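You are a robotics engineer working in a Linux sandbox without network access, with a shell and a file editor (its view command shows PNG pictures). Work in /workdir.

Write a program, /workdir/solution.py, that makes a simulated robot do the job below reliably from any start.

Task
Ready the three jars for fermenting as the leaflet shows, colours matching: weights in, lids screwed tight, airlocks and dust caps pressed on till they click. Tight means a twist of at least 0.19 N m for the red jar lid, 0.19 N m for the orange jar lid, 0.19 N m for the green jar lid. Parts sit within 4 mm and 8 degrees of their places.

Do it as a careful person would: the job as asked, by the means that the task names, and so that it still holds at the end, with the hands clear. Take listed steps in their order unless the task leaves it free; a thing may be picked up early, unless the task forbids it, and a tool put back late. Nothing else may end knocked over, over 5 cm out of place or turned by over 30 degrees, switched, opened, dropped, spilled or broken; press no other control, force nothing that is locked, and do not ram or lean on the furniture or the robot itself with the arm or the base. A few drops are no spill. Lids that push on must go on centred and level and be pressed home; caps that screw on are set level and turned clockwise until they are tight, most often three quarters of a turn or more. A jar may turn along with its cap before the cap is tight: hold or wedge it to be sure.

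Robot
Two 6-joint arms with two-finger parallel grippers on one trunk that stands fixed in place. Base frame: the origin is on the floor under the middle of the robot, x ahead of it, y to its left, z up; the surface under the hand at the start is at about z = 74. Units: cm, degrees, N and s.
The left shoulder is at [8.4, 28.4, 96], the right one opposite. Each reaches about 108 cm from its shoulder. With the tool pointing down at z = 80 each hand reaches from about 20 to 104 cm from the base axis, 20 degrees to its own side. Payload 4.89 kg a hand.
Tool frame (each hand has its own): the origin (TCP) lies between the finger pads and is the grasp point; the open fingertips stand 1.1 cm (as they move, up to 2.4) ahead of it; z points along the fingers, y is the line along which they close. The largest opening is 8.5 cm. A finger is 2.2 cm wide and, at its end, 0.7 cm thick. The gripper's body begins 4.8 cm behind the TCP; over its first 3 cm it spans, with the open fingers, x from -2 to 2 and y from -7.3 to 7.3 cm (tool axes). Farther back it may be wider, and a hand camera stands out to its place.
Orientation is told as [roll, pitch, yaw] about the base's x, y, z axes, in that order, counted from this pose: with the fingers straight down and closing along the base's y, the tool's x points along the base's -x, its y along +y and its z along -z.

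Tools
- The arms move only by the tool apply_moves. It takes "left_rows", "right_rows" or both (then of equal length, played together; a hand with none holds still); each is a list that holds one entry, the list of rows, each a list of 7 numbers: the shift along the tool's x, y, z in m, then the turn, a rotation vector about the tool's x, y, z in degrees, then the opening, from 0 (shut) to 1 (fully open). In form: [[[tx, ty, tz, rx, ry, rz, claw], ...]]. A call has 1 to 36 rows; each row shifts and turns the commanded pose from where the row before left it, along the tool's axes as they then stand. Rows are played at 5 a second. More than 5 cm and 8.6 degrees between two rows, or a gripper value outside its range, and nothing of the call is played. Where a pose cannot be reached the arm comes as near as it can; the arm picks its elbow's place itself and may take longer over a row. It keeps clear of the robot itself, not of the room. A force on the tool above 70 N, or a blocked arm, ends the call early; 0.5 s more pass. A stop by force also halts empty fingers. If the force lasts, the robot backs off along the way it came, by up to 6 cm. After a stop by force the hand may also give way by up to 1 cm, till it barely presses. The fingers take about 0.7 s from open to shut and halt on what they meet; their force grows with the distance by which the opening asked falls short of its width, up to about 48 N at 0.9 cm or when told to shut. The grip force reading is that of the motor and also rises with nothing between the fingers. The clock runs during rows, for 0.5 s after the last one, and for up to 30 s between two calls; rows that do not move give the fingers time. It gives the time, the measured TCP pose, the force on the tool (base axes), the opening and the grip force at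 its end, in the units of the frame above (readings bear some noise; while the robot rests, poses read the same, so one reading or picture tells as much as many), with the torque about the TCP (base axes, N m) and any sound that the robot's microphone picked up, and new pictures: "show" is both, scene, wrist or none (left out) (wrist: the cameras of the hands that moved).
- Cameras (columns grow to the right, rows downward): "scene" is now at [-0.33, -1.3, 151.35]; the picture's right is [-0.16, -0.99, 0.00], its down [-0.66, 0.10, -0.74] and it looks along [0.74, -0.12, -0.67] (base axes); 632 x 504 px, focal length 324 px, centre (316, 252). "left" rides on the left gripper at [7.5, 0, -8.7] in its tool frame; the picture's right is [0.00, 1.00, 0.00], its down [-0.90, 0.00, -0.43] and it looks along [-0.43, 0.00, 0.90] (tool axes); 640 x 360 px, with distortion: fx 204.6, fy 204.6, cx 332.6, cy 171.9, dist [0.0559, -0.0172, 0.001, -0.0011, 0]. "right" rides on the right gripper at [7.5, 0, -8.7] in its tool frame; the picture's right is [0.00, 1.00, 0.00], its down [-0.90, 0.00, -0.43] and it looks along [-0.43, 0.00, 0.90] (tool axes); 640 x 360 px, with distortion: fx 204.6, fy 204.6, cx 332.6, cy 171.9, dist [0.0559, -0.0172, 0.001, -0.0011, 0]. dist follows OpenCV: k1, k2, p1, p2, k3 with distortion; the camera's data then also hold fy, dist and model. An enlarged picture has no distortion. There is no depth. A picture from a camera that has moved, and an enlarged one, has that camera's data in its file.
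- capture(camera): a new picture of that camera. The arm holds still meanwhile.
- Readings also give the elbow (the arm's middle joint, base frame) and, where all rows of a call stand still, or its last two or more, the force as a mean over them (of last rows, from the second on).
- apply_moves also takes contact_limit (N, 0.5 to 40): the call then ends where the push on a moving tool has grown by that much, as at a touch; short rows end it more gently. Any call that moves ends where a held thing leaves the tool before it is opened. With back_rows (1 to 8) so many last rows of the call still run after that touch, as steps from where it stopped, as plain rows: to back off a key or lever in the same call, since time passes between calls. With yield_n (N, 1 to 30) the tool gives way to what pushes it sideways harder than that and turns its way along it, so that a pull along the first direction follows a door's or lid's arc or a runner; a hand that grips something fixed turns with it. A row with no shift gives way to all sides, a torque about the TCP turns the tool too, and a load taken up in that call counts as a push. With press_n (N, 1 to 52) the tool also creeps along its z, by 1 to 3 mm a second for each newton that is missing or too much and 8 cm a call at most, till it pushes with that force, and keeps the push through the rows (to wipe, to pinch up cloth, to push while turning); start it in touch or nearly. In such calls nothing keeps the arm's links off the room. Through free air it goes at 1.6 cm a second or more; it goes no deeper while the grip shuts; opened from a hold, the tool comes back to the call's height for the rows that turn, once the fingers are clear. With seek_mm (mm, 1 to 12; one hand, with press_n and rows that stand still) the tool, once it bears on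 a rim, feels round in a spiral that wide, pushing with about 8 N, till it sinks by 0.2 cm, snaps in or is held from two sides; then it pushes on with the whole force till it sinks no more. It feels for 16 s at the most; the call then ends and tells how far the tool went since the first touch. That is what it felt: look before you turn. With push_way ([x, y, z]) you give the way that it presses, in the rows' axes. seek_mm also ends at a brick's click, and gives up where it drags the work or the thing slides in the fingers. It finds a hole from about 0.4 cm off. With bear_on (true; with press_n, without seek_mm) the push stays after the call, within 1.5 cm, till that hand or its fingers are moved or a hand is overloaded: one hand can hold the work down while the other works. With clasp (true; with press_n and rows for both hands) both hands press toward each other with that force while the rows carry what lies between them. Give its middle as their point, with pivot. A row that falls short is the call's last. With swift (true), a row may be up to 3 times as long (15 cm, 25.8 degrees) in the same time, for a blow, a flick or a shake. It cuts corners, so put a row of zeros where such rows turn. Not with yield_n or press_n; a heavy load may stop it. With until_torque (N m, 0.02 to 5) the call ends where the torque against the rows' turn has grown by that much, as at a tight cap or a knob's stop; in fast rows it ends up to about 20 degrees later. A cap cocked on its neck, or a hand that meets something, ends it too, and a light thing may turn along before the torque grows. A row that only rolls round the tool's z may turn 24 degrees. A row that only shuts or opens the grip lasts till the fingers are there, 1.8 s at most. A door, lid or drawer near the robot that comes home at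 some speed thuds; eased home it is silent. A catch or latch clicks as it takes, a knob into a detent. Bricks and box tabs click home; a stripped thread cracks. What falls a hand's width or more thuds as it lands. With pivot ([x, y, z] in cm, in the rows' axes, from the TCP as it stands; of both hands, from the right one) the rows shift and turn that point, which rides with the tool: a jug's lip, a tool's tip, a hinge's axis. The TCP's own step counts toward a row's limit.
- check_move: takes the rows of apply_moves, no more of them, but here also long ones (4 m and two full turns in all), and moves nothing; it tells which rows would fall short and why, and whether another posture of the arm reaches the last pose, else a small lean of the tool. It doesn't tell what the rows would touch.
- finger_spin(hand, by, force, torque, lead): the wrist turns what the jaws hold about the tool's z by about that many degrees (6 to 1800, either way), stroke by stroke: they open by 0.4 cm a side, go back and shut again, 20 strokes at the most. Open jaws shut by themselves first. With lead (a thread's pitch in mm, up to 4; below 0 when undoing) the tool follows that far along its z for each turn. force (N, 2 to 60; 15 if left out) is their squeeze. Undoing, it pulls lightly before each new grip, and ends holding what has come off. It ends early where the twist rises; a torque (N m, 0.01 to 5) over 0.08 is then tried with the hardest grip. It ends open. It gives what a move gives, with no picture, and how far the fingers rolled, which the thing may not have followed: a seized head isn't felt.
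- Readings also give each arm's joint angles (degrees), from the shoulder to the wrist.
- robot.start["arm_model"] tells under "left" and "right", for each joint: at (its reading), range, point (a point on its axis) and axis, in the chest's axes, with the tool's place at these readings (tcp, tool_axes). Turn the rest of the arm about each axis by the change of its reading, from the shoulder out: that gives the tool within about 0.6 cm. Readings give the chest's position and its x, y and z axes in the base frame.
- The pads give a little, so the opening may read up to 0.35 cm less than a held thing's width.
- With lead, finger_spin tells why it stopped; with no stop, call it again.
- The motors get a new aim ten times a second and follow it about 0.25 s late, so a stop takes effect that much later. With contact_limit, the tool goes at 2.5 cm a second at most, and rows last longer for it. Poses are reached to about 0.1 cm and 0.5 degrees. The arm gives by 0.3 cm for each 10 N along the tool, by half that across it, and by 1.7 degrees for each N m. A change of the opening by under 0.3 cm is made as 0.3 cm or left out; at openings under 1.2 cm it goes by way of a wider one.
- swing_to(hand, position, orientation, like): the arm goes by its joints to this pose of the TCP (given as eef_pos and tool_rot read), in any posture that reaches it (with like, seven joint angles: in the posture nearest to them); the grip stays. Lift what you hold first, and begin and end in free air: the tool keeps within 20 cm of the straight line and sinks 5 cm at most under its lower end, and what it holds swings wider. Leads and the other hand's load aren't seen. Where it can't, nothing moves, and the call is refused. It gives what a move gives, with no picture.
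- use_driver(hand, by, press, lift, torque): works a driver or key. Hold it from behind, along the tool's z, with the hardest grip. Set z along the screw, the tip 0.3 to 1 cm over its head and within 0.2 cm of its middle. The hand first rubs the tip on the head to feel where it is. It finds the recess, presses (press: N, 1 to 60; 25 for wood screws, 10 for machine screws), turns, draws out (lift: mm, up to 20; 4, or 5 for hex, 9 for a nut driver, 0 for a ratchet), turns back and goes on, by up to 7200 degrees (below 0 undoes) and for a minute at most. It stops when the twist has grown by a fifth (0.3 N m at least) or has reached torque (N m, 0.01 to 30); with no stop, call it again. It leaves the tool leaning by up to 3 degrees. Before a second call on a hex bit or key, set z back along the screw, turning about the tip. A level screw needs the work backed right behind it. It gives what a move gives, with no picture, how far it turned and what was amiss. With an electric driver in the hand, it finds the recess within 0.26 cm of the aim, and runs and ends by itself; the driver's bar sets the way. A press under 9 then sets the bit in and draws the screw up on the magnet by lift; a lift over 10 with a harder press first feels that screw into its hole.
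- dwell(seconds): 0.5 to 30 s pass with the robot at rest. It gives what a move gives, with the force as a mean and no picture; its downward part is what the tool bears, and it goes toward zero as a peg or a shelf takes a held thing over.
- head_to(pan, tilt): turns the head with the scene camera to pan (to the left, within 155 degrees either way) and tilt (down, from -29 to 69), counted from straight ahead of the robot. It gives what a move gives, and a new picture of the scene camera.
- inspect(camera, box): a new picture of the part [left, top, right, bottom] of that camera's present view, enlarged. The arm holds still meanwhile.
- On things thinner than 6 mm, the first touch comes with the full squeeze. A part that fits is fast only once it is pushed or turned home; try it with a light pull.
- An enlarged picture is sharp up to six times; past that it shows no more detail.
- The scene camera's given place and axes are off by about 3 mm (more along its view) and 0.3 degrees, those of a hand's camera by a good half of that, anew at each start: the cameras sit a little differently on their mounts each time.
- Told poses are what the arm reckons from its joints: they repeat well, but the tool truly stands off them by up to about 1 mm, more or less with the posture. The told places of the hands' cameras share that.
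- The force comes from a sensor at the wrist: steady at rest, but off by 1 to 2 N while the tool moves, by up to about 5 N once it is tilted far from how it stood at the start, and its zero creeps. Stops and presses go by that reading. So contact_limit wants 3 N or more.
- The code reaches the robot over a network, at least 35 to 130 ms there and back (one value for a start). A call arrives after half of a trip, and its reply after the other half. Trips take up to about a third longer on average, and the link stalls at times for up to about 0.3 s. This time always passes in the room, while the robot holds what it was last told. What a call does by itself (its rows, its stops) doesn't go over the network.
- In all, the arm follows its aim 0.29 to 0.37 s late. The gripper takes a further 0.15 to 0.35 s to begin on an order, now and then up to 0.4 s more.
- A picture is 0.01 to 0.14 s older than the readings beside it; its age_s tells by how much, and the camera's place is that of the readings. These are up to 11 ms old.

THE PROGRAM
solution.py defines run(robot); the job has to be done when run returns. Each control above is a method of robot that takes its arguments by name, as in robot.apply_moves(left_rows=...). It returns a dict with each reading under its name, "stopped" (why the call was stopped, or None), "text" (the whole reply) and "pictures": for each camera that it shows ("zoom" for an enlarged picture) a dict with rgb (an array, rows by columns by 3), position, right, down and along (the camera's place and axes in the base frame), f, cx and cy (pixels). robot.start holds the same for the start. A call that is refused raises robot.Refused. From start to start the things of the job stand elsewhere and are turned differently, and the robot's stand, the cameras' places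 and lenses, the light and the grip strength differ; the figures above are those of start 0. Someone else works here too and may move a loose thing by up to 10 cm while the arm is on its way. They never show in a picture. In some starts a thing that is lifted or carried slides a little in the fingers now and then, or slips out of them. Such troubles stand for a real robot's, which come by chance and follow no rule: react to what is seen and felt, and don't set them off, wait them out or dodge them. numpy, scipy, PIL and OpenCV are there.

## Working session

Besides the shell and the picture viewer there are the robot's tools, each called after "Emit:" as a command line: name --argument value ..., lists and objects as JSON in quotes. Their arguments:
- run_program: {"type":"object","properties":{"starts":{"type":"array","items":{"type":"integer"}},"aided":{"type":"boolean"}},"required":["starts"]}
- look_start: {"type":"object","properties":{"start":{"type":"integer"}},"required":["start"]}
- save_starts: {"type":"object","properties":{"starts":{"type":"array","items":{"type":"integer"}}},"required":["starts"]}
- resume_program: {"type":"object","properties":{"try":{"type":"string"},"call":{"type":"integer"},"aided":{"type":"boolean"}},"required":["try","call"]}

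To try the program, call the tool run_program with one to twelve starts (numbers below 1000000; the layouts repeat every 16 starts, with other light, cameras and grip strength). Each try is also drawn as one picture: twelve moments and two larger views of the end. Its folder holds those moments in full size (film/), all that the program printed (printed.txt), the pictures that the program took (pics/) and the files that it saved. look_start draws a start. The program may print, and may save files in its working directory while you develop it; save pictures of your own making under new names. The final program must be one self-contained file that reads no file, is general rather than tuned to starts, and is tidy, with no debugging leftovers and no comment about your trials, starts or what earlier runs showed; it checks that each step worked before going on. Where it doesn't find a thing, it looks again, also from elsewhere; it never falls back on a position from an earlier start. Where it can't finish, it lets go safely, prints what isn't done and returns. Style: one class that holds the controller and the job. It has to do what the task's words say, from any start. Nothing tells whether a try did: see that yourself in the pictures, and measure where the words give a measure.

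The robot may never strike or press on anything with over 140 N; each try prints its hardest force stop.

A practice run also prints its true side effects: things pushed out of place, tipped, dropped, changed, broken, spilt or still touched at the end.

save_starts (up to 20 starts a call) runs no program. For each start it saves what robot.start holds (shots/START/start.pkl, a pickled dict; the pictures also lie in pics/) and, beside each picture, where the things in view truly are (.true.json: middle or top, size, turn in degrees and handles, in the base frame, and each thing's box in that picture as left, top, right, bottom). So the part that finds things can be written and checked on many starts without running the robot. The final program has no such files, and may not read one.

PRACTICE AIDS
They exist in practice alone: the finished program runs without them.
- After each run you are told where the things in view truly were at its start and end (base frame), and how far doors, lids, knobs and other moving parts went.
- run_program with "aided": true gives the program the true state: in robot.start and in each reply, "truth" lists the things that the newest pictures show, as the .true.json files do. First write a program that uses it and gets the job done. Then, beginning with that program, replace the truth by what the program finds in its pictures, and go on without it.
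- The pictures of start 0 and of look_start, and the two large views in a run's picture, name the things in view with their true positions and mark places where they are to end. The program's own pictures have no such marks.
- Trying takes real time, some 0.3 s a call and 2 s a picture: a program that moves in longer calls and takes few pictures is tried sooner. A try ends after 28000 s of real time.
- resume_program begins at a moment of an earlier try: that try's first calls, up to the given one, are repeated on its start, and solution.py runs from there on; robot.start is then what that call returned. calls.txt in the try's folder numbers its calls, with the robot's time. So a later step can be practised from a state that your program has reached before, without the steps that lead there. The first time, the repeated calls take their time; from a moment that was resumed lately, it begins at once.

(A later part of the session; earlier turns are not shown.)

```bash
cd /workdir && sed -n 1,330p src/b_see.py
```

```text
class JarSetter:
    """Sees the table, plans for both arms, moves them and does the job."""

    def __init__(self, robot):
        self.robot = robot
        self.state = dict(robot.start)
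        self.opening = {hand: min(self.state[hand + "_width"], 8.5) for hand in SIDES}
        self.camera_error = {camera: np.zeros(3) for camera in ("scene", *SIDES)}
        self.balance = {}
        self.scene = self.table = self.load = None
        self.leaflet = Record(pos=None)
        self.rack, self.holder = (
            Record(kind=kind, name=kind, colour="wood", size=size, pos=None, tumbled=False)
            for kind, size in (("rack", RACK), ("holder", HOLDER)))
        sorts = [(kind, f"{colour} {kind}", colour)
                 for kind in ("jar", "lid", "cap", "airlock") for colour in COLOURS]
        sorts += [("weight", f"{rank} weight", "white") for rank in ("first", "second", "third")]
        self.parts = [Record(kind=kind, name=name, colour=colour, pos=None, stack=None, mishaps=0,
                             last_seen=None, tumbled=False, fast=kind in ("jar", "weight"))
                      for kind, name, colour in sorts]
        self.stacks = {colour: [] for colour in COLOURS}
        self.kept_clear = []
        self.clicked = False
        self.chance = np.random.default_rng(0)

    # ---------------------------------------------------------------- pictures

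    def view_of(self, picture, camera):
        """A picture with its camera's geometry."""
        view = Record(camera=camera, rgb=picture["rgb"], focal=picture["f"],
                      eye=np.array(picture["position"], float),
                      axes=np.transpose([picture[axis] for axis in ("right", "down", "along")]),
                      centre=np.array([picture["cx"], picture["cy"]]) - 0.5)
        if camera in SIDES:
            place = CAMERA_PLACE + self.camera_error[camera]
            view.eye = self.frame(camera)[0] + view.axes @ CAMERA_AXES.T @ place
        else:
            view.eye += self.camera_error[camera]
        return view

    def develop(self, view):
        """Adds each pixel's tint, and the shades in which edges are looked for."""
        smooth = cv2.GaussianBlur(np.float32(view.rgb), (0, 0), 1.0) + 4
        red, green, blue = np.moveaxis(smooth, -1, 0)
        bare = (blue > 1.3 * red) & (blue > 1.1 * green) & (green > 45)
        if bare.mean() > 0.05:
            self.balance[view.camera] = np.float32(TABLE_RGB / np.median(smooth[bare], 0))
        smooth *= self.balance.get(view.camera, 1)
        warm, cold = np.log(red / green), np.log(blue / green)
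        view.tints = np.uint8(np.argmin([np.hypot(warm - a, cold - b) for _, a, b in HUES], 0))
        view.tints[smooth.max(-1) < 27] = TINTS.index("black")
        view.shades = np.dstack([(red + green + blue) / 3, red - green, blue - green])
        return view

    @staticmethod
    def tinted(tints, *names):
        return np.isin(TINTS, names)[tints]

    def enlarge(self, camera, low, high):
        """An enlarged picture that covers the pixels from low to high."""
        size = np.array(self.robot.start["pictures"][camera]["rgb"].shape[1::-1])
        half = size / 2 * np.clip(((high - low) / size).max(), 1 / 6, 1)
        centre = np.clip((low + high) / 2, half, size - half)
        box = np.concatenate([centre - half, centre + half]).round().astype(int).tolist()
        return self.view_of(self.robot.inspect(camera=camera, box=box)["pictures"]["zoom"], camera)

    def look(self, hand, points, margin=1.5):
        """An enlarged picture from a hand's camera that shows these points."""
        pos, rot = self.frame(hand)
        lens = self.robot.start["pictures"][hand]
        camera = Record(eye=pos + rot @ CAMERA_PLACE, axes=rot @ CAMERA_AXES, focal=lens["f"],
                        centre=np.array([lens["cx"], lens["cy"]]))
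        pixels = project(camera, points)
        border = margin * camera.focal / length(points - camera.eye).mean()
        return self.develop(self.enlarge(hand, pixels.min(0) - border, pixels.max(0) + border))

    def panorama(self):
        """One sharp picture of the table, pieced together from enlarged scene pictures."""
        spots = self.table_spots(0)
        pixels = project(self.scene, np.concatenate([spots, spots + 5 * UP]))
        low, high = pixels.min(0), pixels.max(0)
        size = (4 * (high - low)).astype(int)
        whole = copy_of(self.scene, focal=4 * self.scene.focal, centre=4 * (self.scene.centre - low),
                        rgb=np.zeros((size[1], size[0], 3), np.uint8))
        cuts = np.linspace(low[0], high[0], 4)
        marks = corners(self.table)[4:]
        for left, right in zip(cuts, cuts[1:]):
            tile = self.enlarge("scene", np.array([left - 2, low[1]]), np.array([right + 2, high[1]]))
            warp = cv2.getPerspectiveTransform(np.float32(project(tile, marks)),
                                               np.float32(project(whole, marks)))
            cv2.warpPerspective(tile.rgb, warp, size.tolist(), whole.rgb, cv2.INTER_LINEAR,
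                                cv2.BORDER_TRANSPARENT)
        return self.develop(whole)

    def calibrate(self, hand):
        """Finds how a hand's camera sits on its mount from where it shows the open finger pads."""
        edges = [line(np.multiply(start, (1, side, 1)), np.multiply(end, (1, side, 1)), 10)
                 for start, end in PAD_EDGES for side in (-1, 1)]
        pos, rot = self.frame(hand)
        points, tangents = (np.concatenate(column) @ rot.T for column in zip(*edges))
        view, motions, done = self.look(hand, pos + points), 0.35 * rot.T, np.zeros(3)
        for _ in range(3):
            blend, support = match_edges(view, pos + points + done @ motions, tangents, motions, done)
            done += blend
        if support > 0.7:
            self.camera_error[hand] -= 0.35 * done

    # ---------------------------------------------------------------- finding things

    def things(self, *but):
        """Everything whose place on the table is known."""
        return [thing for thing in (self.leaflet, self.rack, self.holder, *self.parts)
                if thing.pos is not None and not any(thing is other for other in but)]

    @staticmethod
    def box_round(kind, points, low, high):
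        """The smallest upright box round points, seen from above."""
        centre, size, yaw = cv2.minAreaRect(np.float32(points[:, :2]))
        return Record(kind=kind, name=kind, pos=np.array([*centre, low]), rot=turn(UP, yaw),
                      size=np.array([*size, high - low]))

    @staticmethod
    def blobs(mask):
        """The outlines of a mask's patches, the largest first."""
        found, _ = cv2.findContours(np.uint8(mask), cv2.RETR_EXTERNAL, cv2.CHAIN_APPROX_NONE)
        return [blob[:, 0] for blob in sorted(found, key=cv2.contourArea, reverse=True)]

    def on_table(self, points, margin):
        local = (points - self.table.pos) @ self.table.rot
        return (np.abs(local[..., :2]) < self.table.size[:2] / 2 - margin).all(-1)

    def table_spots(self, margin):
        """A grid of places on the table, as far out as the hands reach and a little more."""
        spots = np.array(list(product(np.arange(35, 125, 2.5), np.arange(-100, 100, 2.5), [TABLE])))
        return spots[self.on_table(spots, margin) & (self.stretch(spots) < 118 - margin)]

    @staticmethod
    def stretch(points):
        """How far points are from the nearer arm's base, seen from above."""
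        return np.hypot(points[..., 0] - ARM_BASE[0], np.abs(points[..., 1]) - ARM_BASE[1])

    def find_table(self, view):
        """Finds the table top, and the leaflet that stands on it."""
        bare = cv2.morphologyEx(np.uint8(self.tinted(view.tints, "table")), cv2.MORPH_OPEN, disc(2))
        for hand, side in SIDES.items():  # the elbows' covers are as blue as the table
            cover = np.array(self.state[hand + "_elbow"]) + side * WRIST_ASIDE * Y
            fill(bare, project(view, cover + circle(0, 10)[0] @ view.axes[:, [0, 2, 1]].T
                               + np.multiply.outer([-6, 6], [view.axes[:, 1]])).reshape(-1, 2), 0)
        ahead = project(view, np.array([80, 0, TABLE])).tolist()
        top = max(self.blobs(bare), key=lambda blob: cv2.pointPolygonTest(cv2.convexHull(blob), ahead, True))
        self.table = self.box_round("table", lift(view, top, TABLE), TABLE - 3, TABLE)
        rows, columns = np.indices(bare.shape)
        inside = self.on_table(lift(view, np.dstack([columns, rows]), TABLE), 3)
        paper = cv2.medianBlur(np.uint8(self.tinted(view.tints, "white") & inside), 5)
        for blob in self.blobs(cv2.morphologyEx(paper, cv2.MORPH_CLOSE, np.ones((1, 9))))[:1]:
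            foot = lift(view, [(column, blob[blob[:, 0] == column, 1].max() + 1)
                               for column in np.unique(blob[:, 0])], TABLE)
            straight = max((foot[length(np.cross(foot - a, b - a)) < 0.7 * length(b - a)]
                            for a, b in product(foot[::5], foot[2::5])), key=len, default=foot)
            along = straight[-1] - straight[0]
            if length(along) > 15:
                along /= length(along)
                ends = np.array([straight[0] - 2 * along, straight[-1] + 2 * along])
                ground = np.concatenate([ends, ends + 16 * np.cross(UP, along)])
                self.leaflet = self.box_round("leaflet", ground, TABLE, TABLE + 28)

    def unexplained(self, view, sought):
        """A picture's tints, blanked where they can't be those of the thing that is sought."""
        known = np.ones_like(view.tints)
        spots = self.table_spots(2.5)
        fill(known, project(view, spots[(spots - view.eye) @ view.axes[:, 2] > 3]), 0)
        for thing in self.things(sought):
            may_bear = sought.tumbled and thing is not self.leaflet or thing is self.rack
            for paint, points in hulls(thing):
                if paint != "glass" and ((points - view.eye) @ view.axes[:, 2]).max() > 3:
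                    fill(known, project(view, points), 2 if may_bear and thing.colour != sought.colour else 1)
        known[(known == 2) & self.tinted(view.tints, sought.colour)] = 0
        return np.where(known, np.uint8(TINTS.index("known")), view.tints)

    def share_of(self, view, thing, *tints):
        """The share of a thing's coloured matter that shows in these tints."""
        mask = np.zeros_like(view.tints)
        for paint, points in hulls(thing):
            if paint == "colour":
                fill(mask, project(view, points), 1)
        return self.tinted(view.tints[mask > 0], *tints).sum() / max(mask.sum(), 1)

    @staticmethod
    def postures(thing):
        """The ways in which a thing may rest on the table, in a list for each lean."""
        if thing.kind not in SHAPES:
            return [[copy_of(thing, pos=TABLE * UP, rot=turn(UP, yaw)) for yaw in range(0, 180, 3)]]
        leans = [90] if thing.kind == "airlock" else SHAPES[thing.kind].leans if thing.tumbled else [0]
        return [[resting(thing, 0 * X, yaw, lean) for yaw in (YAWS if lean % 180 else [0])]
                for lean in leans]

    def find_racked(self, view, part):
        """Sees whether an airlock stands in a hole of the rack, and notes it there if it does."""
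        tints = [part.colour, "pale " + part.colour] + ["wood"] * (part.colour == "orange")
        for hole in self.rack.pos + RACK_HOLES @ self.rack.rot.T:
            fitted, support = self.fit_resting(view, copy_of(part, pos=hole, rot=np.eye(3)), 0.3)
            if support > 0.6 and self.share_of(view, fitted, *tints) > 0.5:
                self.place(part, fitted)
                return True
        return False

    def search(self, view, thing):
        """Looks for a thing all over a picture and notes where it is."""
        if thing.kind == "airlock" and self.rack.pos is not None and self.find_racked(view, thing):
            return True
        tints = self.unexplained(view, thing)
        mask = cv2.erode(np.uint8(gains(thing.colour)["colour"][tints] > 0), np.ones((5, 5)))
        matches = []
        for blob, ways in product(self.blobs(mask)[:6], self.postures(thing)):
            place = lift(view, (blob.min(0) + blob.max(0)) / 2, middle(ways[0])[2])
            span = np.ptp(blob, axis=0).max()
            if span * length(place - view.eye) > 0.8 * view.focal:
                tries = [match_paints(view, tints, copy_of(way, pos=way.pos + place * (1, 1, 0)), span / 2 + 6)
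                         for way in ways]
                tries.sort(key=lambda match: -match[0])
                matches += [match_paints(view, tints, found, 6) for _, _, found in tries[:3]]
        best = 0
        for gain, full, found in sorted(matches, key=lambda match: -match[0]):
            if gain > max(0.35 * full, best):
                fits = [self.fit_resting(view, found, 0.3)]
                if thing.tumbled and view.camera in SIDES:
                    ray = (view.eye - middle(found)) / 15
                    propped, support = self.fit(view, found, [0.4 * X, 0.4 * Y, ray], 15 * found.rot.T[:2])
                    points = surface(propped)
                    if points[:, 2].min() > TABLE - 0.2 and any(
                            distance(other, points).min() < 0.4 for other in self.things(thing)):
                        fits.append((propped, support - 0.12))
                for fitted, support in fits:
                    if support > 0.55 and gain * support > best:
                        best = gain * support
                        self.place(thing, fitted)
        return best > 0

    def place(self, thing, pose):
        """Notes a thing's new pose; the holder keeps its sense and takes its jars along."""
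        rot = pose.rot
        if thing is self.holder and hasattr(thing, "rot"):
            rot = rot if rot[:, 0] @ thing.rot[:, 0] > 0 else turn(UP, 180) @ rot
            for colour, stack in self.stacks.items():
                pocket = pose.pos + POCKETS[colour] * rot[:, 0]
                for part in stack:
                    if length((part.pos - pocket)[:2]) > 0.3:
                        part.pos = np.append(pocket[:2], part.pos[2])
        thing.pos, thing.rot = pose.pos, rot

    def in_sight(self, view, thing, points):
        """Which of a thing's points the camera has a free view of."""
        pixels = project(view, points)
        free = ((pixels > 3) & (pixels < np.array(view.tints.shape[::-1]) - 4)).all(-1)
        rays = view.eye - points
        steps = np.minimum(np.geomspace(0.1, 20, 50) / length(rays)[:, None], 0.9)
        samples = points[:, None] + steps[..., None] * rays[:, None]
        held = [self.held()] if self.load else []
        for other in [thing] + [other for other in self.things() + held if other.name != thing.name]:
            if distance(other, samples[0]).min() < np.ptp(points, axis=0).max():
                free &= ~opaque_at(other, samples).any(1)
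        if view.camera in SIDES:
            pos, rot = self.frame(view.camera)
            width = self.width(view.camera)
            x, y, z = np.moveaxis((samples - pos) @ rot, -1, 0)
            back, out = tip_reach(width) - z, np.abs(y) - width / 2
            finger = (np.abs(x) < 1.3) & (back > -0.1) & (out > -0.1) & (out < np.maximum(1.5, back - 1))
            free &= ~finger.any(1)
        return free

    def fit(self, view, thing, shifts, turns=(), pivot=None):
        """Refines a thing's pose by its edges, within the expected shifts and turns.

        Gives the refined thing, and from 0 to about 1 how well the picture bears it out.
        """
        fitted, pivot = copy_of(thing), middle(thing) if pivot is None else pivot
        shifts, turns = np.array(shifts), np.reshape(turns, (-1, 3))
        done = np.zeros(len(shifts) + len(turns))
        for _ in range(3):
            points, tangents = outline(fitted, view.eye)
            seen = self.in_sight(view, fitted, points)
            if seen.sum() < 15:
                return copy_of(thing), 0
            motions = [*shifts, *(np.cross(np.radians(axis), points[seen] - pivot) for axis in turns)]
            blend, support = match_edges(view, points[seen], tangents[seen], motions, done)
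            done += blend
            shift, spin = blend[:len(shifts)] @ shifts, turn(blend[len(shifts):] @ turns, 1)
            fitted.pos, fitted.rot = pivot + shift + spin @ (fitted.pos - pivot), spin @ fitted.rot
            pivot = pivot + shift
        return fitted, support / (0.72 if thing.kind == "jar" else 1)

    def fit_resting(self, view, thing, spread):
        """Refines the pose of a thing that can only have slid and swung round on what bears it."""
        swing = 6 * spread if thing.kind not in SHAPES else 20 * spread if lean_of(thing) % 180 else 0
        fitted, support = self.fit(view, thing, np.diag([spread, spread, 0.06]), [swing * UP] if swing else [])
        fitted.pos[2] = thing.pos[2]
        return fitted, support

    def refind(self, view, thing):
        """Finds a thing again close to where it was; tells whether it is there."""
        roam = 1.5 * view.focal / length(middle(thing) - view.eye)
        gain, full, found = match_paints(view, view.tints, thing, roam)
        fitted, support = max((self.fit_resting(view, guess, 0.3) for guess in (thing, found)),
                              key=lambda result: result[1])
        there = (support > (0.55 if gain > 0.2 * full else 0.66)
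                 and self.share_of(view, fitted, "table") < 0.15)
        if there:
            self.place(thing, fitted)
        return there

    def find_seated(self, view, part, colour):
        """Sees whether a part sits on the jar of a colour, and notes it there if it does."""
        seat = self.seated(part.kind, colour)
        guess = copy_of(part, pos=seat.pos + 0.2 * UP, rot=seat.rot)
        fitted, support = self.fit(view, guess, 0.2 * np.eye(3))
        there = (support > 0.66 and length(fitted.pos - guess.pos) < 0.6
                 and self.share_of(view, fitted, part.colour, "pale " + part.colour) > 0.3)
        if there:
            part.pos, part.rot, part.stack = np.append(fitted.pos[:2], seat.pos[2]), seat.rot, colour
            self.stacks[colour].append(part)
        return there

    def label_votes(self, view):
        """Above 0 if the holder's labels show that its ends are told apart rightly, else below."""
        holder, votes = self.holder, 0
        side = np.sign((view.eye - holder.pos) @ holder.rot[:, 1])
        for end in (-1, 1):
            face = [(end * POCKETS["green"] + x, side * (HOLDER[1] / 2 + 0.05), z)
```

```bash
cd /workdir && sed -n 330,340p src/b_see.py; cat src/c_plan.py src/d_move.py
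```

```text
            face = [(end * POCKETS["green"] + x, side * (HOLDER[1] / 2 + 0.05), z)
                    for x in np.linspace(-2.7, 2.7, 25) for z in np.linspace(0.8, 2.0, 6)]
            points = holder.pos + face @ holder.rot.T
            rays = view.eye - points
            seen = self.in_sight(view, holder, points) & (side * rays @ holder.rot[:, 1] > 0.2 * length(rays))
            column, row = project(view, points[seen]).round().astype(int).T
            green, red, wood = (self.tinted(view.tints[row, column], *names).sum() / len(face) for names in (
                ("green", "pale green"), ("red", "pale red"), ("wood", "pale orange")))
            votes += side * 0.3 if wood > 0.7 else end * (green - red)
        return votes

    # ---------------------------------------------------------------- planning

    def seated(self, kind, colour):
        """A part as it will sit on the jar of a colour."""
        stack = self.stacks[colour]
        below = [part for part in stack if part.kind != "weight"]
        place = below[-1].pos if below else self.holder.pos + POCKETS[colour] * self.holder.rot[:, 0]
        return Record(kind=kind, name="seat", colour=colour, rot=np.eye(3),
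                      pos=np.append(place[:2], TABLE + SHAPES[kind].seat))

    def open_seats(self, part):
        """The colours of the jars that are ready for a part."""
        return [colour for colour, stack in self.stacks.items()
                if part.colour in (colour, "white") and len(stack) == STAGES.index(part.kind)]

    def jar_for(self, part):
        """The colour of the jar that a part is bound for."""
        return part.colour if part.colour in COLOURS else (*self.open_seats(part), "orange")[0]

    def loose(self):
        """The parts that are known to lie about."""
        return [part for part in self.parts if part.pos is not None and part.stack is None]

    @staticmethod
    def grasp_poses(part, yaws, tilts, endwise=False):
        """Tool poses that hold a part where it rests, with the fingertips clear of the table."""
        shape, (height, width, depth) = SHAPES[part.kind], grip_on(part)
        poses = np.zeros((len(yaws), 5))
        poses[:, 3], poses[:, 4] = yaws, tilts
        along = frames(poses)[..., 2]
        if endwise:
            return moved(poses, middle(part) + (shape.radius - 0.2 - tip_reach(shape.height)) * along)
        pinch = part.pos + height * part.rot[:, 2]
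        lowest = pinch[2] + depth * along[:, 2] - 0.6 * length(along[:, :2])
        poses[:, 2] = np.maximum(TABLE + 0.3 - lowest, 0)
        return moved(poses, pinch + (depth - tip_reach(width)) * along)

    @staticmethod
    def gripped(part, pos, rot):
        """A part's pose in the tool's axes, once the shutting fingers have lined it up."""
        load = in_tool(part, pos, rot)
        centre, axis = middle(load) * (1, 0, 1), load.rot[:, 2]
        load.rot = turn(X, -90 * np.sign(axis[1])) if abs(axis[1]) > 0.8 else turn(Y, 180 + attitude(load))
        load.pos = centre - load.rot[:, 2] * SHAPES[part.kind].height / 2
        return load

    @staticmethod
    def hover_rise(part):
        """How far over its grasp the open hand waits and looks."""
        pinch = part.pos + grip_on(part)[0] * part.rot[:, 2]
        return max(4.2, (middle(part) + extents(part) - pinch)[2] + 2.5)

    def grasps(self, part, obstacles, price=lambda hand, tilt: 0):
        """The free grasps on a resting part, the best first.

        price gives the cost of going on with a hand at an attitude, or None where that can't be.
        """
        shape, lean, found = SHAPES[part.kind], lean_of(part), []
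        if lean % 180:
            ways = [(heading(part.rot[:, 2]) + flip + skew, tilt, abs(skew) / 6, False)
                    for flip in (0, 180) for skew in (0, -10, 10, -25, 25) for tilt in TILTS]
            ways += [(heading(part.rot[:, 2]) + flip, tilt, 12, True)
                     for flip in (90, 270) for tilt in TILTS if part.kind == "airlock"]
        else:
            ways = [(yaw, tilt, 0, False) for yaw in YAWS for tilt in TILTS]
        for hand, endwise in product(SIDES, sorted({way[3] for way in ways})):
            yaws, tilts, costs = np.transpose([way[:3] for way in ways if way[3] == endwise])
            poses = self.grasp_poses(part, yaws, tilts, endwise)
            axes = part.rot[:, 2] @ frames(poses)
            attitudes = np.rint(np.degrees(np.arctan2(-axes[:, 0], -axes[:, 2])))
            costs += np.array([price(hand, 180 if endwise else tilt) for tilt in attitudes], float)
            spare, poses[:, 3], _ = arm(hand, moved(poses, self.hover_rise(part) * UP))
            costs += np.abs(tilts) / 20 + np.abs(poses[:, 3]) / 150 + 1 / (0.5 + np.abs(spare))
            keep = np.isfinite(costs) & (spare > 0)
            if not keep.any():
                continue
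            poses, costs, width = poses[keep], costs[keep], shape.height if endwise else grip_on(part)[1]
            slacks = np.minimum([1.4, 0.9, 0.45], (8.5 - width) / 2)
            column = np.concatenate([moved(poses, rise * UP) for rise in (0, 2, self.hover_rise(part))])
            gaps = np.array([clearance(hand, column, width + 2 * slack, None, obstacles).reshape(3, -1).min(0)
                             for slack in slacks])
            gaps = np.minimum(gaps, clearance(hand, poses, width, None, obstacles))
            risks = np.where(gaps > 0.15, 2.5 / np.maximum(gaps, 0.15) + 1.5 / slacks[:, None], np.inf)
            found += [Record(hand=hand, pose=pose, endwise=endwise, width=width, cost=cost + risk.min(),
                             opening=width + 2 * slacks[risk.argmin()])
                      for pose, cost, risk in zip(poses, costs, risks.T) if np.isfinite(risk.min())]
        return sorted(found, key=lambda grasp: grasp.cost)

    @staticmethod
    def releases(hand, load, centre, tilt, rise, peek, obstacles):
        """The free ways to bring a load's middle down to a place and let go, the best first.

        Each begins at a pose that is higher by rise, and aside by peek to clear the camera's view.
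        """
        poses, width = np.array([(0, 0, 0, yaw, tilt) for yaw in YAWS]), load.width
        poses = moved(poses, centre - frames(poses) @ middle(load))
        looks = moved(poses, rise * UP + peek * turn(UP, YAWS) @ X)
        spare, looks[:, 3], _ = arm(hand, looks)
        if (spare < 0).all():
            return []
        poses[:, 3] = arm(hand, poses)[1]
        column = np.concatenate([poses, moved(poses, rise / 2 * UP), moved(poses, (rise - 1.2) * UP)])
        gaps = np.minimum(clearance(hand, column, min(width + 1.2, 8.5), None, obstacles).reshape(3, -1).min(0),
                          clearance(hand, looks, width, load, obstacles) - 0.4)
        found = [Record(pose=pose, look=look, cost=2.5 / gap + 1 / (0.5 + room) + abs(pose[3]) / 150)
                 for pose, look, gap, room in zip(poses, looks, gaps, spare)
                 if gap > 0.4 and abs(pose[3] - look[3]) < 1]
        return sorted(found, key=lambda release: release.cost)

    def mountings(self, hand, load, colour):
        """The ways to mount a held part on the jar of a colour, the best first."""
        shape, tilt = SHAPES[load.kind], attitude(load)
        if abs(load.rot[1, 2]) > 0.8 or not shape.tilts[0] <= tilt <= shape.tilts[2]:
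            return []
        obstacles = self.things(self.holder, load.part, *self.stacks[colour])
        return self.releases(hand, load, middle(self.seated(load.kind, colour)), tilt, shape.entry + 2.2,
                             3 if tilt < 20 else 0, obstacles)

    def mounting_price(self, part, colour):
        """A function that gives the cost of mounting a part with a hand at a tilt, or None."""
        @cache
        def price(hand, tilt):
            seated = copy_of(self.seated(part.kind, colour), part=part, width=grip_on(part)[1])
            pose = self.grasp_poses(seated, [0], [tilt])[0]
            for way in self.mountings(hand, self.gripped(seated, pose[:3], frames(pose)), colour):
                return way.cost + abs(tilt - SHAPES[part.kind].tilts[1]) / 10
            return None
        return price

    def fastening(self, part):
        """A hand and a pose to hold a mounted lid, or to set the fingertips on another part's top."""
        shape, obstacles = SHAPES[part.kind], self.things(self.holder, *self.stacks[part.stack])
        for tilt in (0,) if part.kind == "lid" else (0, 10, -10, 20, -20):
            pose = self.grasp_poses(part, [0], [tilt])[0]
            if part.kind != "lid":
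                pose[:3] = part.pos + shape.height * UP - tip_reach(shape.radius) * frames(pose)[:, 2]
            load = copy_of(in_tool(part, pose[:3], frames(pose)), width=grip_on(part)[1])
            ways = [copy_of(way, hand=hand) for hand in SIDES
                    for way in self.releases(hand, load, middle(part), tilt, 3, 0, obstacles)]
            if ways:
                return min(ways, key=lambda way: way.cost + length(way.look - self.pose(way.hand)) / 30)
        raise RuntimeError(f"no hand can get over the {part.name}")

    def free_spots(self, part, start, goal, lying):
        """Places to put a part down on its way from start to goal, the best first."""
        spots = self.table_spots(8)
        shape = SHAPES[part.kind]
        room = np.min([distance(thing, spots + UP) for thing in self.things(part) + self.kept_clear], 0)
        room -= max(shape.radius, shape.height / 2 if lying else 0)
        costs = (length(spots - start) + length(spots - goal)) / 10 + 12 / np.clip(room, 1, 6)
        costs += np.maximum(self.stretch(spots) - 82, 0) / 3 + 1.5 * ~self.on_table(spots, 13)
        usable = (room > 1.5) & (length((spots - start)[:, :2]) > 3)
        return spots[usable][np.argsort(costs[usable])]

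    def stopover(self, part, colour, holds, start):
        """Of the holds (hand, load), the first that can put a part down where it is easy to mount
        from, with the way to do so; failing that, where a hand can at least take it up well."""
        coming = [self.seated(kind, jar) for kind in STAGES[:STAGES.index(part.kind) + 1] for jar in COLOURS]
        obstacles, price = self.things(part), self.mounting_price(part, colour)
        spots = self.free_spots(part, start, self.seated(part.kind, colour).pos, setting_down(holds[0][1])[1])
        for onward, limit in ((price, 11), (price, 99), (lambda hand, tilt: 0, 6), (None, 0)):
            for spot in spots[:250]:
                for number, (hand, load) in enumerate(holds):
                    tilt, lean = setting_down(load)
                    ways = self.releases(hand, load, middle(resting(part, spot, 0, lean)), tilt, 4, 0, obstacles)
                    for way in ways[::2] if lean else ways[:1]:
                        put = in_base(load, way.pose[:3], frames(way.pose))
                        if not onward or any(grasp.cost < limit
                                             for grasp in self.grasps(put, obstacles + coming, onward)):
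                            return number, way
        return None, None

    def choose_grasp(self, part, colour, aside):
        """The grasp to take a part with: one that can mount it unless it is only to be put aside,
        else one that can bring it to a better place. None if it can't be taken as things stand."""
        obstacles = self.things(part)
        direct = [] if aside else self.grasps(part, obstacles, self.mounting_price(part, colour))
        if direct and direct[0].cost < 14:
            return copy_of(direct[0], direct=True)
        righting = part.kind != "airlock" and lean_of(part) > 0
        grasps = self.grasps(part, obstacles, lambda hand, tilt: righting * (abs(tilt) + 45 - lean_of(part)) / 3)
        if direct and direct[0].cost < grasps[0].cost + 12:
            return copy_of(direct[0], direct=True)
        sorts = {}
        for grasp in grasps:
            load = copy_of(self.gripped(part, grasp.pose[:3], frames(grasp.pose)), width=grasp.width)
            if grasp.cost < grasps[0].cost + 3:
                sorts.setdefault((grasp.hand, round(attitude(load))), (grasp, load))
        if not sorts:
            return None
        choice = list(sorts.values())[:3]
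        number, way = self.stopover(part, colour, [(grasp.hand, load) for grasp, load in choice], part.pos)
        return way and copy_of(choice[number][0], direct=False, cost=choice[number][0].cost + 12)

    def blockers(self, part):
        """The fewest loose parts that keep a hand from a part; the hand's room there is kept clear."""
        options = []
        for grasp in self.grasps(part, self.things(*self.loose()))[:60]:
            column = moved(grasp.pose, np.outer((0, 2, self.hover_rise(part)), UP))
            options.append(([other for other in self.loose() if other is not part and clearance(
                grasp.hand, column, grasp.opening, None, [other]).min() < 0.4], grasp.pose))
        if not options:
            return []
        others, pose = min(options, key=lambda option: len(option[0]))
        hand = pose[:3] + gripper_balls(8.5)[:, :3] @ frames(pose).T
        self.kept_clear.append(self.box_round("room", hand, TABLE, TABLE + 5))
        return others

    def headroom(self):
        """How high over the table to travel, so as to pass over what hasn't been found."""
        return max([3.6] + [SHAPES[part.kind].height + 1.5 for part in self.missing()])

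    def route(self, hand, goal, width, load):
        """Poses to pass on a free way to the goal, found on a roadmap that is checked as needed."""
        ends = np.array([self.pose(hand), goal])
        ends[:, 3] = arm(hand, ends)[1]
        obstacles, base = self.things(), ARM_BASE * (1, -SIDES[hand], 1)
        nodes = [moved(end, rise * UP + pull * (base - end[:3]) * (1, 1, 0)) * (1, 1, 1, 1, keep)
                 for end in ends for rise in (0, 4, 9, 15, 22) for pull in (0, 0.05, 0.15) for keep in (1, 0)]
        nodes += [moved(end, -back * frames(end)[:, 2]) for end in ends for back in (5, 12)]
        spread = self.chance.normal(size=(150, 5)) * (10, 10, 11, 20, 15)
        spread[:, 2] = np.abs(spread[:, 2])
        nodes = np.unique(np.concatenate([nodes, np.linspace(*ends, 150) + spread]).round(3), axis=0)
        at_ends = clearance(hand, ends, width, load, obstacles)

        def free(poses, margin):
            near = length(poses[:, None, :2] - ends[:, :2]) < 3
            needed = np.where(near, np.minimum(at_ends - 0.1, margin), margin).min(1)
            low = np.where(near.any(1), 0, self.headroom())
            spare, yaws, _ = arm(hand, poses)
            return ((clearance(hand, poses, width, load, obstacles, low) >= needed)
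                    & (np.abs(yaws - poses[:, 3]) < 1)
                    & ((spare > 0) | (length(poses[:, None] - ends).min(1) < 1.5)))

        for margin in (2.0, 0.8):
            stops = np.concatenate([ends, nodes[free(nodes, margin)]])
            spans = length((stops[:, None] - stops) * (1, 1, 1.3, 0.2, 0.3))
            costs, checked = spans + 3, set()
            for _ in range(600):
                total, previous = dijkstra(costs, indices=0, return_predecessors=True)
                if np.isinf(total[1]):
                    break
                path = [1]
                while path[0] != 0:
                    path.insert(0, previous[path[0]])
                for a, b in set(zip(path, path[1:])) - checked:
                    if not free(np.linspace(stops[a], stops[b], 3 + int(spans[a, b] / 1.2))[1:-1], margin).all():
                        costs[a, b] = costs[b, a] = np.inf
                        break
                    checked.add((a, b))
                else:
                    return stops[path]
        raise RuntimeError(f"the {hand} arm has no free way")

    def viewpoint(self, target, facing=None):
        """A hand and a free pose from which its camera looks down on a point, or at an upright face."""
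        best = (np.inf, None, None)
        poses = np.array([(0, 0, 0, yaw, tilt) for yaw in YAWS for tilt in TILTS])
        sight = frames(poses) @ CAMERA_SIGHT
        for hand, away in product(SIDES, (22, 28)):
            tried = moved(poses, target - away * sight - frames(poses) @ CAMERA_PLACE)
            wanted = -UP if facing is None else -(UP + facing) / np.sqrt(2)
            costs = 10 * length(sight - wanted) + away / 10 + np.abs(arm(hand, tried)[1]) / 100
            costs[clearance(hand, tried, 8.5, None, self.things(), self.headroom() + 2) < 2.5] = np.inf
            best = min(best, (costs.min(), hand, tried[costs.argmin()]), key=lambda option: option[0])
        if best[1] is None:
            raise RuntimeError("no camera can be brought to look there")
        return best[1:]

    def holder_goal(self):
        """The nearest pose of the holder at which an upright hand reaches all its pockets, and the
        parts that are in the way there."""
        holder, best = self.holder, (np.inf, None, None)
        shifts = np.array([(x, y, 0) for x in np.arange(-20, 6, 0.5) for y in np.arange(-15, 15.5, 0.5)])
        for swing in (0, -6, 6, -12, 12, -19, 19, -26, 26, -45, 45):
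            rot = turn(UP, swing) @ holder.rot
            pockets = holder.pos + shifts[:, None] + np.outer(list(POCKETS.values()), rot[:, 0])
            tried = shifts[(self.stretch(pockets).max(1) < 88.8) & self.on_table(pockets, 9).all(1)]
            costs = length(tried) + abs(swing) / 12 + 4 * (length(tried) > 4.5) + 4 * (abs(swing) > 26)
            blocked = []
            for thing in self.things(holder):
                if thing.kind in SHAPES:
                    points = load_balls(thing)[:, :3]
                else:
                    box = corners(thing)
                    points = np.concatenate([np.linspace(box[i], box[(i + 1) % 4], 20) for i in range(4)])
                points[:, 2] = TABLE + 1
                needed = min(2.2 if thing.kind == "airlock" else 1.2, distance(holder, points).min() - 0.05)
                gaps = [distance(copy_of(holder, rot=turn(UP, t * swing) @ holder.rot),
                                 points - t * tried[:, None]).min(1) for t in (0.33, 0.67, 1)]
                blocked.append((thing, np.min(gaps, 0) < needed))
                costs[blocked[-1][1]] += 3.5 if thing.kind in SHAPES else np.inf
            if len(costs) and costs.min() < best[0]:
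                best = (costs.min(), copy_of(holder, pos=holder.pos + tried[costs.argmin()], rot=rot),
                        [thing for thing, hits in blocked if hits[costs.argmin()]])
        if best[1] is None:
            raise RuntimeError("there is no room for the holder within reach")
        return best[1:]

    def holder_carry(self, goal):
        """A hand and the poses that carry the holder to its goal by the wood between two pockets."""
        holder, best = self.holder, (np.inf, None, None)
        swing = wrap(heading(goal.rot[:, 0]) - heading(holder.rot[:, 0]))
        for hand, web, flip, tilt in product(SIDES, (-4.25, 4.25), (-90, 90), range(-32, 33, 8)):
            poses = np.array([(*(place.pos + web * place.rot[:, 0] + 1.5 * UP),
                               heading(holder.rot[:, 0]) + flip + turned, tilt)
                              for place, turned in ((holder, 0), (goal, swing))])
            along = frames(poses)[..., 2]
            poses = moved(poses, 0.7 * along * (1, 1, 0) - tip_reach(WEB) * along)
            way = np.concatenate([np.linspace(*poses, 6), moved(poses, 4.5 * UP)])
            spare, yaws, _ = arm(hand, way)
            gap = clearance(hand, way, WEB + 2, None, self.things(holder)).min()
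            if gap > 0.5 and np.ptp(yaws) < 90:
                cost = abs(tilt) / 8 + 2 / gap + 1 / (0.5 + spare.min()) + abs(yaws[0]) / 150
                best = min(best, (cost, hand, poses), key=lambda option: option[0])
        return best[1:]

    # ---------------------------------------------------------------- moving

    def frame(self, hand):
        """The measured place and axes of a tool."""
        rot = Rotation.from_euler("xyz", self.state[hand + "_tool_rot"], degrees=True).as_matrix()
        return np.array(self.state[hand + "_eef_pos"], float), rot @ DOWNWARD

    def pose(self, hand):
        pos, rot = self.frame(hand)
        return np.array([*pos, heading(rot[:, 1]) - 90, np.degrees(np.arctan2(-rot[2, 0], -rot[2, 2]))])

    def width(self, hand):
        return self.state[hand + "_width"]

    def held(self):
        """The held part, in the base frame."""
        return in_base(self.load, *self.frame(self.load.hand))

    def play(self, hand, rows, **options):
        """Plays rows of shifts and turns; gives why they were stopped, if they were."""
        rows = [[*map(float, row), self.opening[hand] / 8.5] for row in rows]
        for first in range(0, len(rows), 36):
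            reply = self.robot.apply_moves(**{hand + "_rows": [rows[first:first + 36]]}, **options)
            self.state.update(reply)
            self.clicked |= bool(re.search(r"heard:.*(snap|click)", reply["text"]))
            if reply["stopped"]:
                return reply["stopped"]
        return None

    def follow(self, hand, poses, **options):
        """Moves through the poses, a row each; gives why it was stopped, if it was."""
        pos, rot = self.frame(hand)
        rows = []
        for pose, axes in zip(poses, frames(np.array(poses))):
            rows.append([*(pose[:3] - pos) @ rot / 100,
                         *Rotation.from_matrix(rot.T @ axes).as_rotvec(degrees=True)])
            pos, rot = pose[:3], axes
        stopped = self.play(hand, rows, **options)
        if self.load and ("left the tool" in (stopped or "") or self.width(hand) < self.load.width - 0.6):
            self.play(hand, np.zeros((5, 6)))
            if self.width(hand) < 0.7:
                part, self.load = self.load.part, None
                part.last_seen, part.tumbled = self.frame(hand)[0], True
                raise RuntimeError(f"the {part.name} slipped out of the fingers")
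        return stopped

    def glide(self, hand, goal, step=1.5, **options):
        """Moves straight to a pose close by; gives why it was stopped, if it was."""
        start = self.pose(hand)
        start[3] = goal[3] + wrap(start[3] - goal[3])
        count = int(max(length(goal[:3] - start[:3]) / step, length(goal[3:] - start[3:]) / 6)) + 1
        return self.follow(hand, np.linspace(start, goal, count + 1)[1:], **options)

    def rise(self, hand, height):
        """Goes straight up, as far as asked or as the arm reaches."""
        poses = moved(np.tile(self.pose(hand), (8, 1)), np.linspace(height, 0, 8)[:, None] * UP)
        self.glide(hand, poses[np.argmax(arm(hand, poses)[0] > -0.3)], 1.2)

    def grip(self, hand, opening):
        self.opening[hand] = float(min(opening, 8.5))
        self.play(hand, np.zeros((4, 6)))

    def travel(self, hand, goal, opening=None):
        """Moves to a pose on a free way, with the other arm out of it."""
        other = next(name for name in SIDES if name != hand)
        if goal is not PARKED[hand]:
            self.park(other)
        if opening is not None:
            self.opening[hand] = float(opening)
        for _ in range(3):
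            path = self.route(hand, goal, max(self.width(hand), self.opening[hand]), self.load)
            poses = []
            for start, end in zip(path, path[1:]):
                count = max(length(end[:3] - start[:3]) / 4, length(end[3:] - start[3:]) / 8)
                steps = np.cumsum([0.3, 0.6, *np.ones(max(0, int(count - 0.9))), 0.6, 0.3, 0.1])
                poses += [start + (end - start) * step / steps[-1] for step in steps]
            if self.follow(hand, poses):
                break
            pos, rot = self.frame(hand)
            if length(pos - goal[:3]) < 0.7 and np.abs(rot - frames(goal)).max() < 0.04:
                return
        raise RuntimeError(f"the {hand} arm didn't get where it should")

    def park(self, hand):
        """Takes an empty hand off the table and out of the scene camera's view."""
        if length(self.frame(hand)[0] - PARKED[hand][:3]) > 3:
            self.travel(hand, PARKED[hand])

    def roll_room(self, hand):
        """How far the last joint can still turn the tool clockwise."""
        return 168 - SIDES[hand] * self.state[hand + "_joint angles"][6]

    def roll(self, hand, degrees, step, **options):
        """Turns the upright tool clockwise; tells whether a rising torque stopped it."""
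        count = int(abs(degrees) / step) + 1
        stopped = self.play(hand, [[0, 0, 0, 0, 0, degrees / count]] * count, **options)
        return "torque" in (stopped or "")

    def press(self, hand, force, rows):
        """Presses straight down with a force for some rows."""
        down = -self.frame(hand)[1][2]
        return self.play(hand, np.zeros((rows, 6)), press_n=force, push_way=down.tolist())
```

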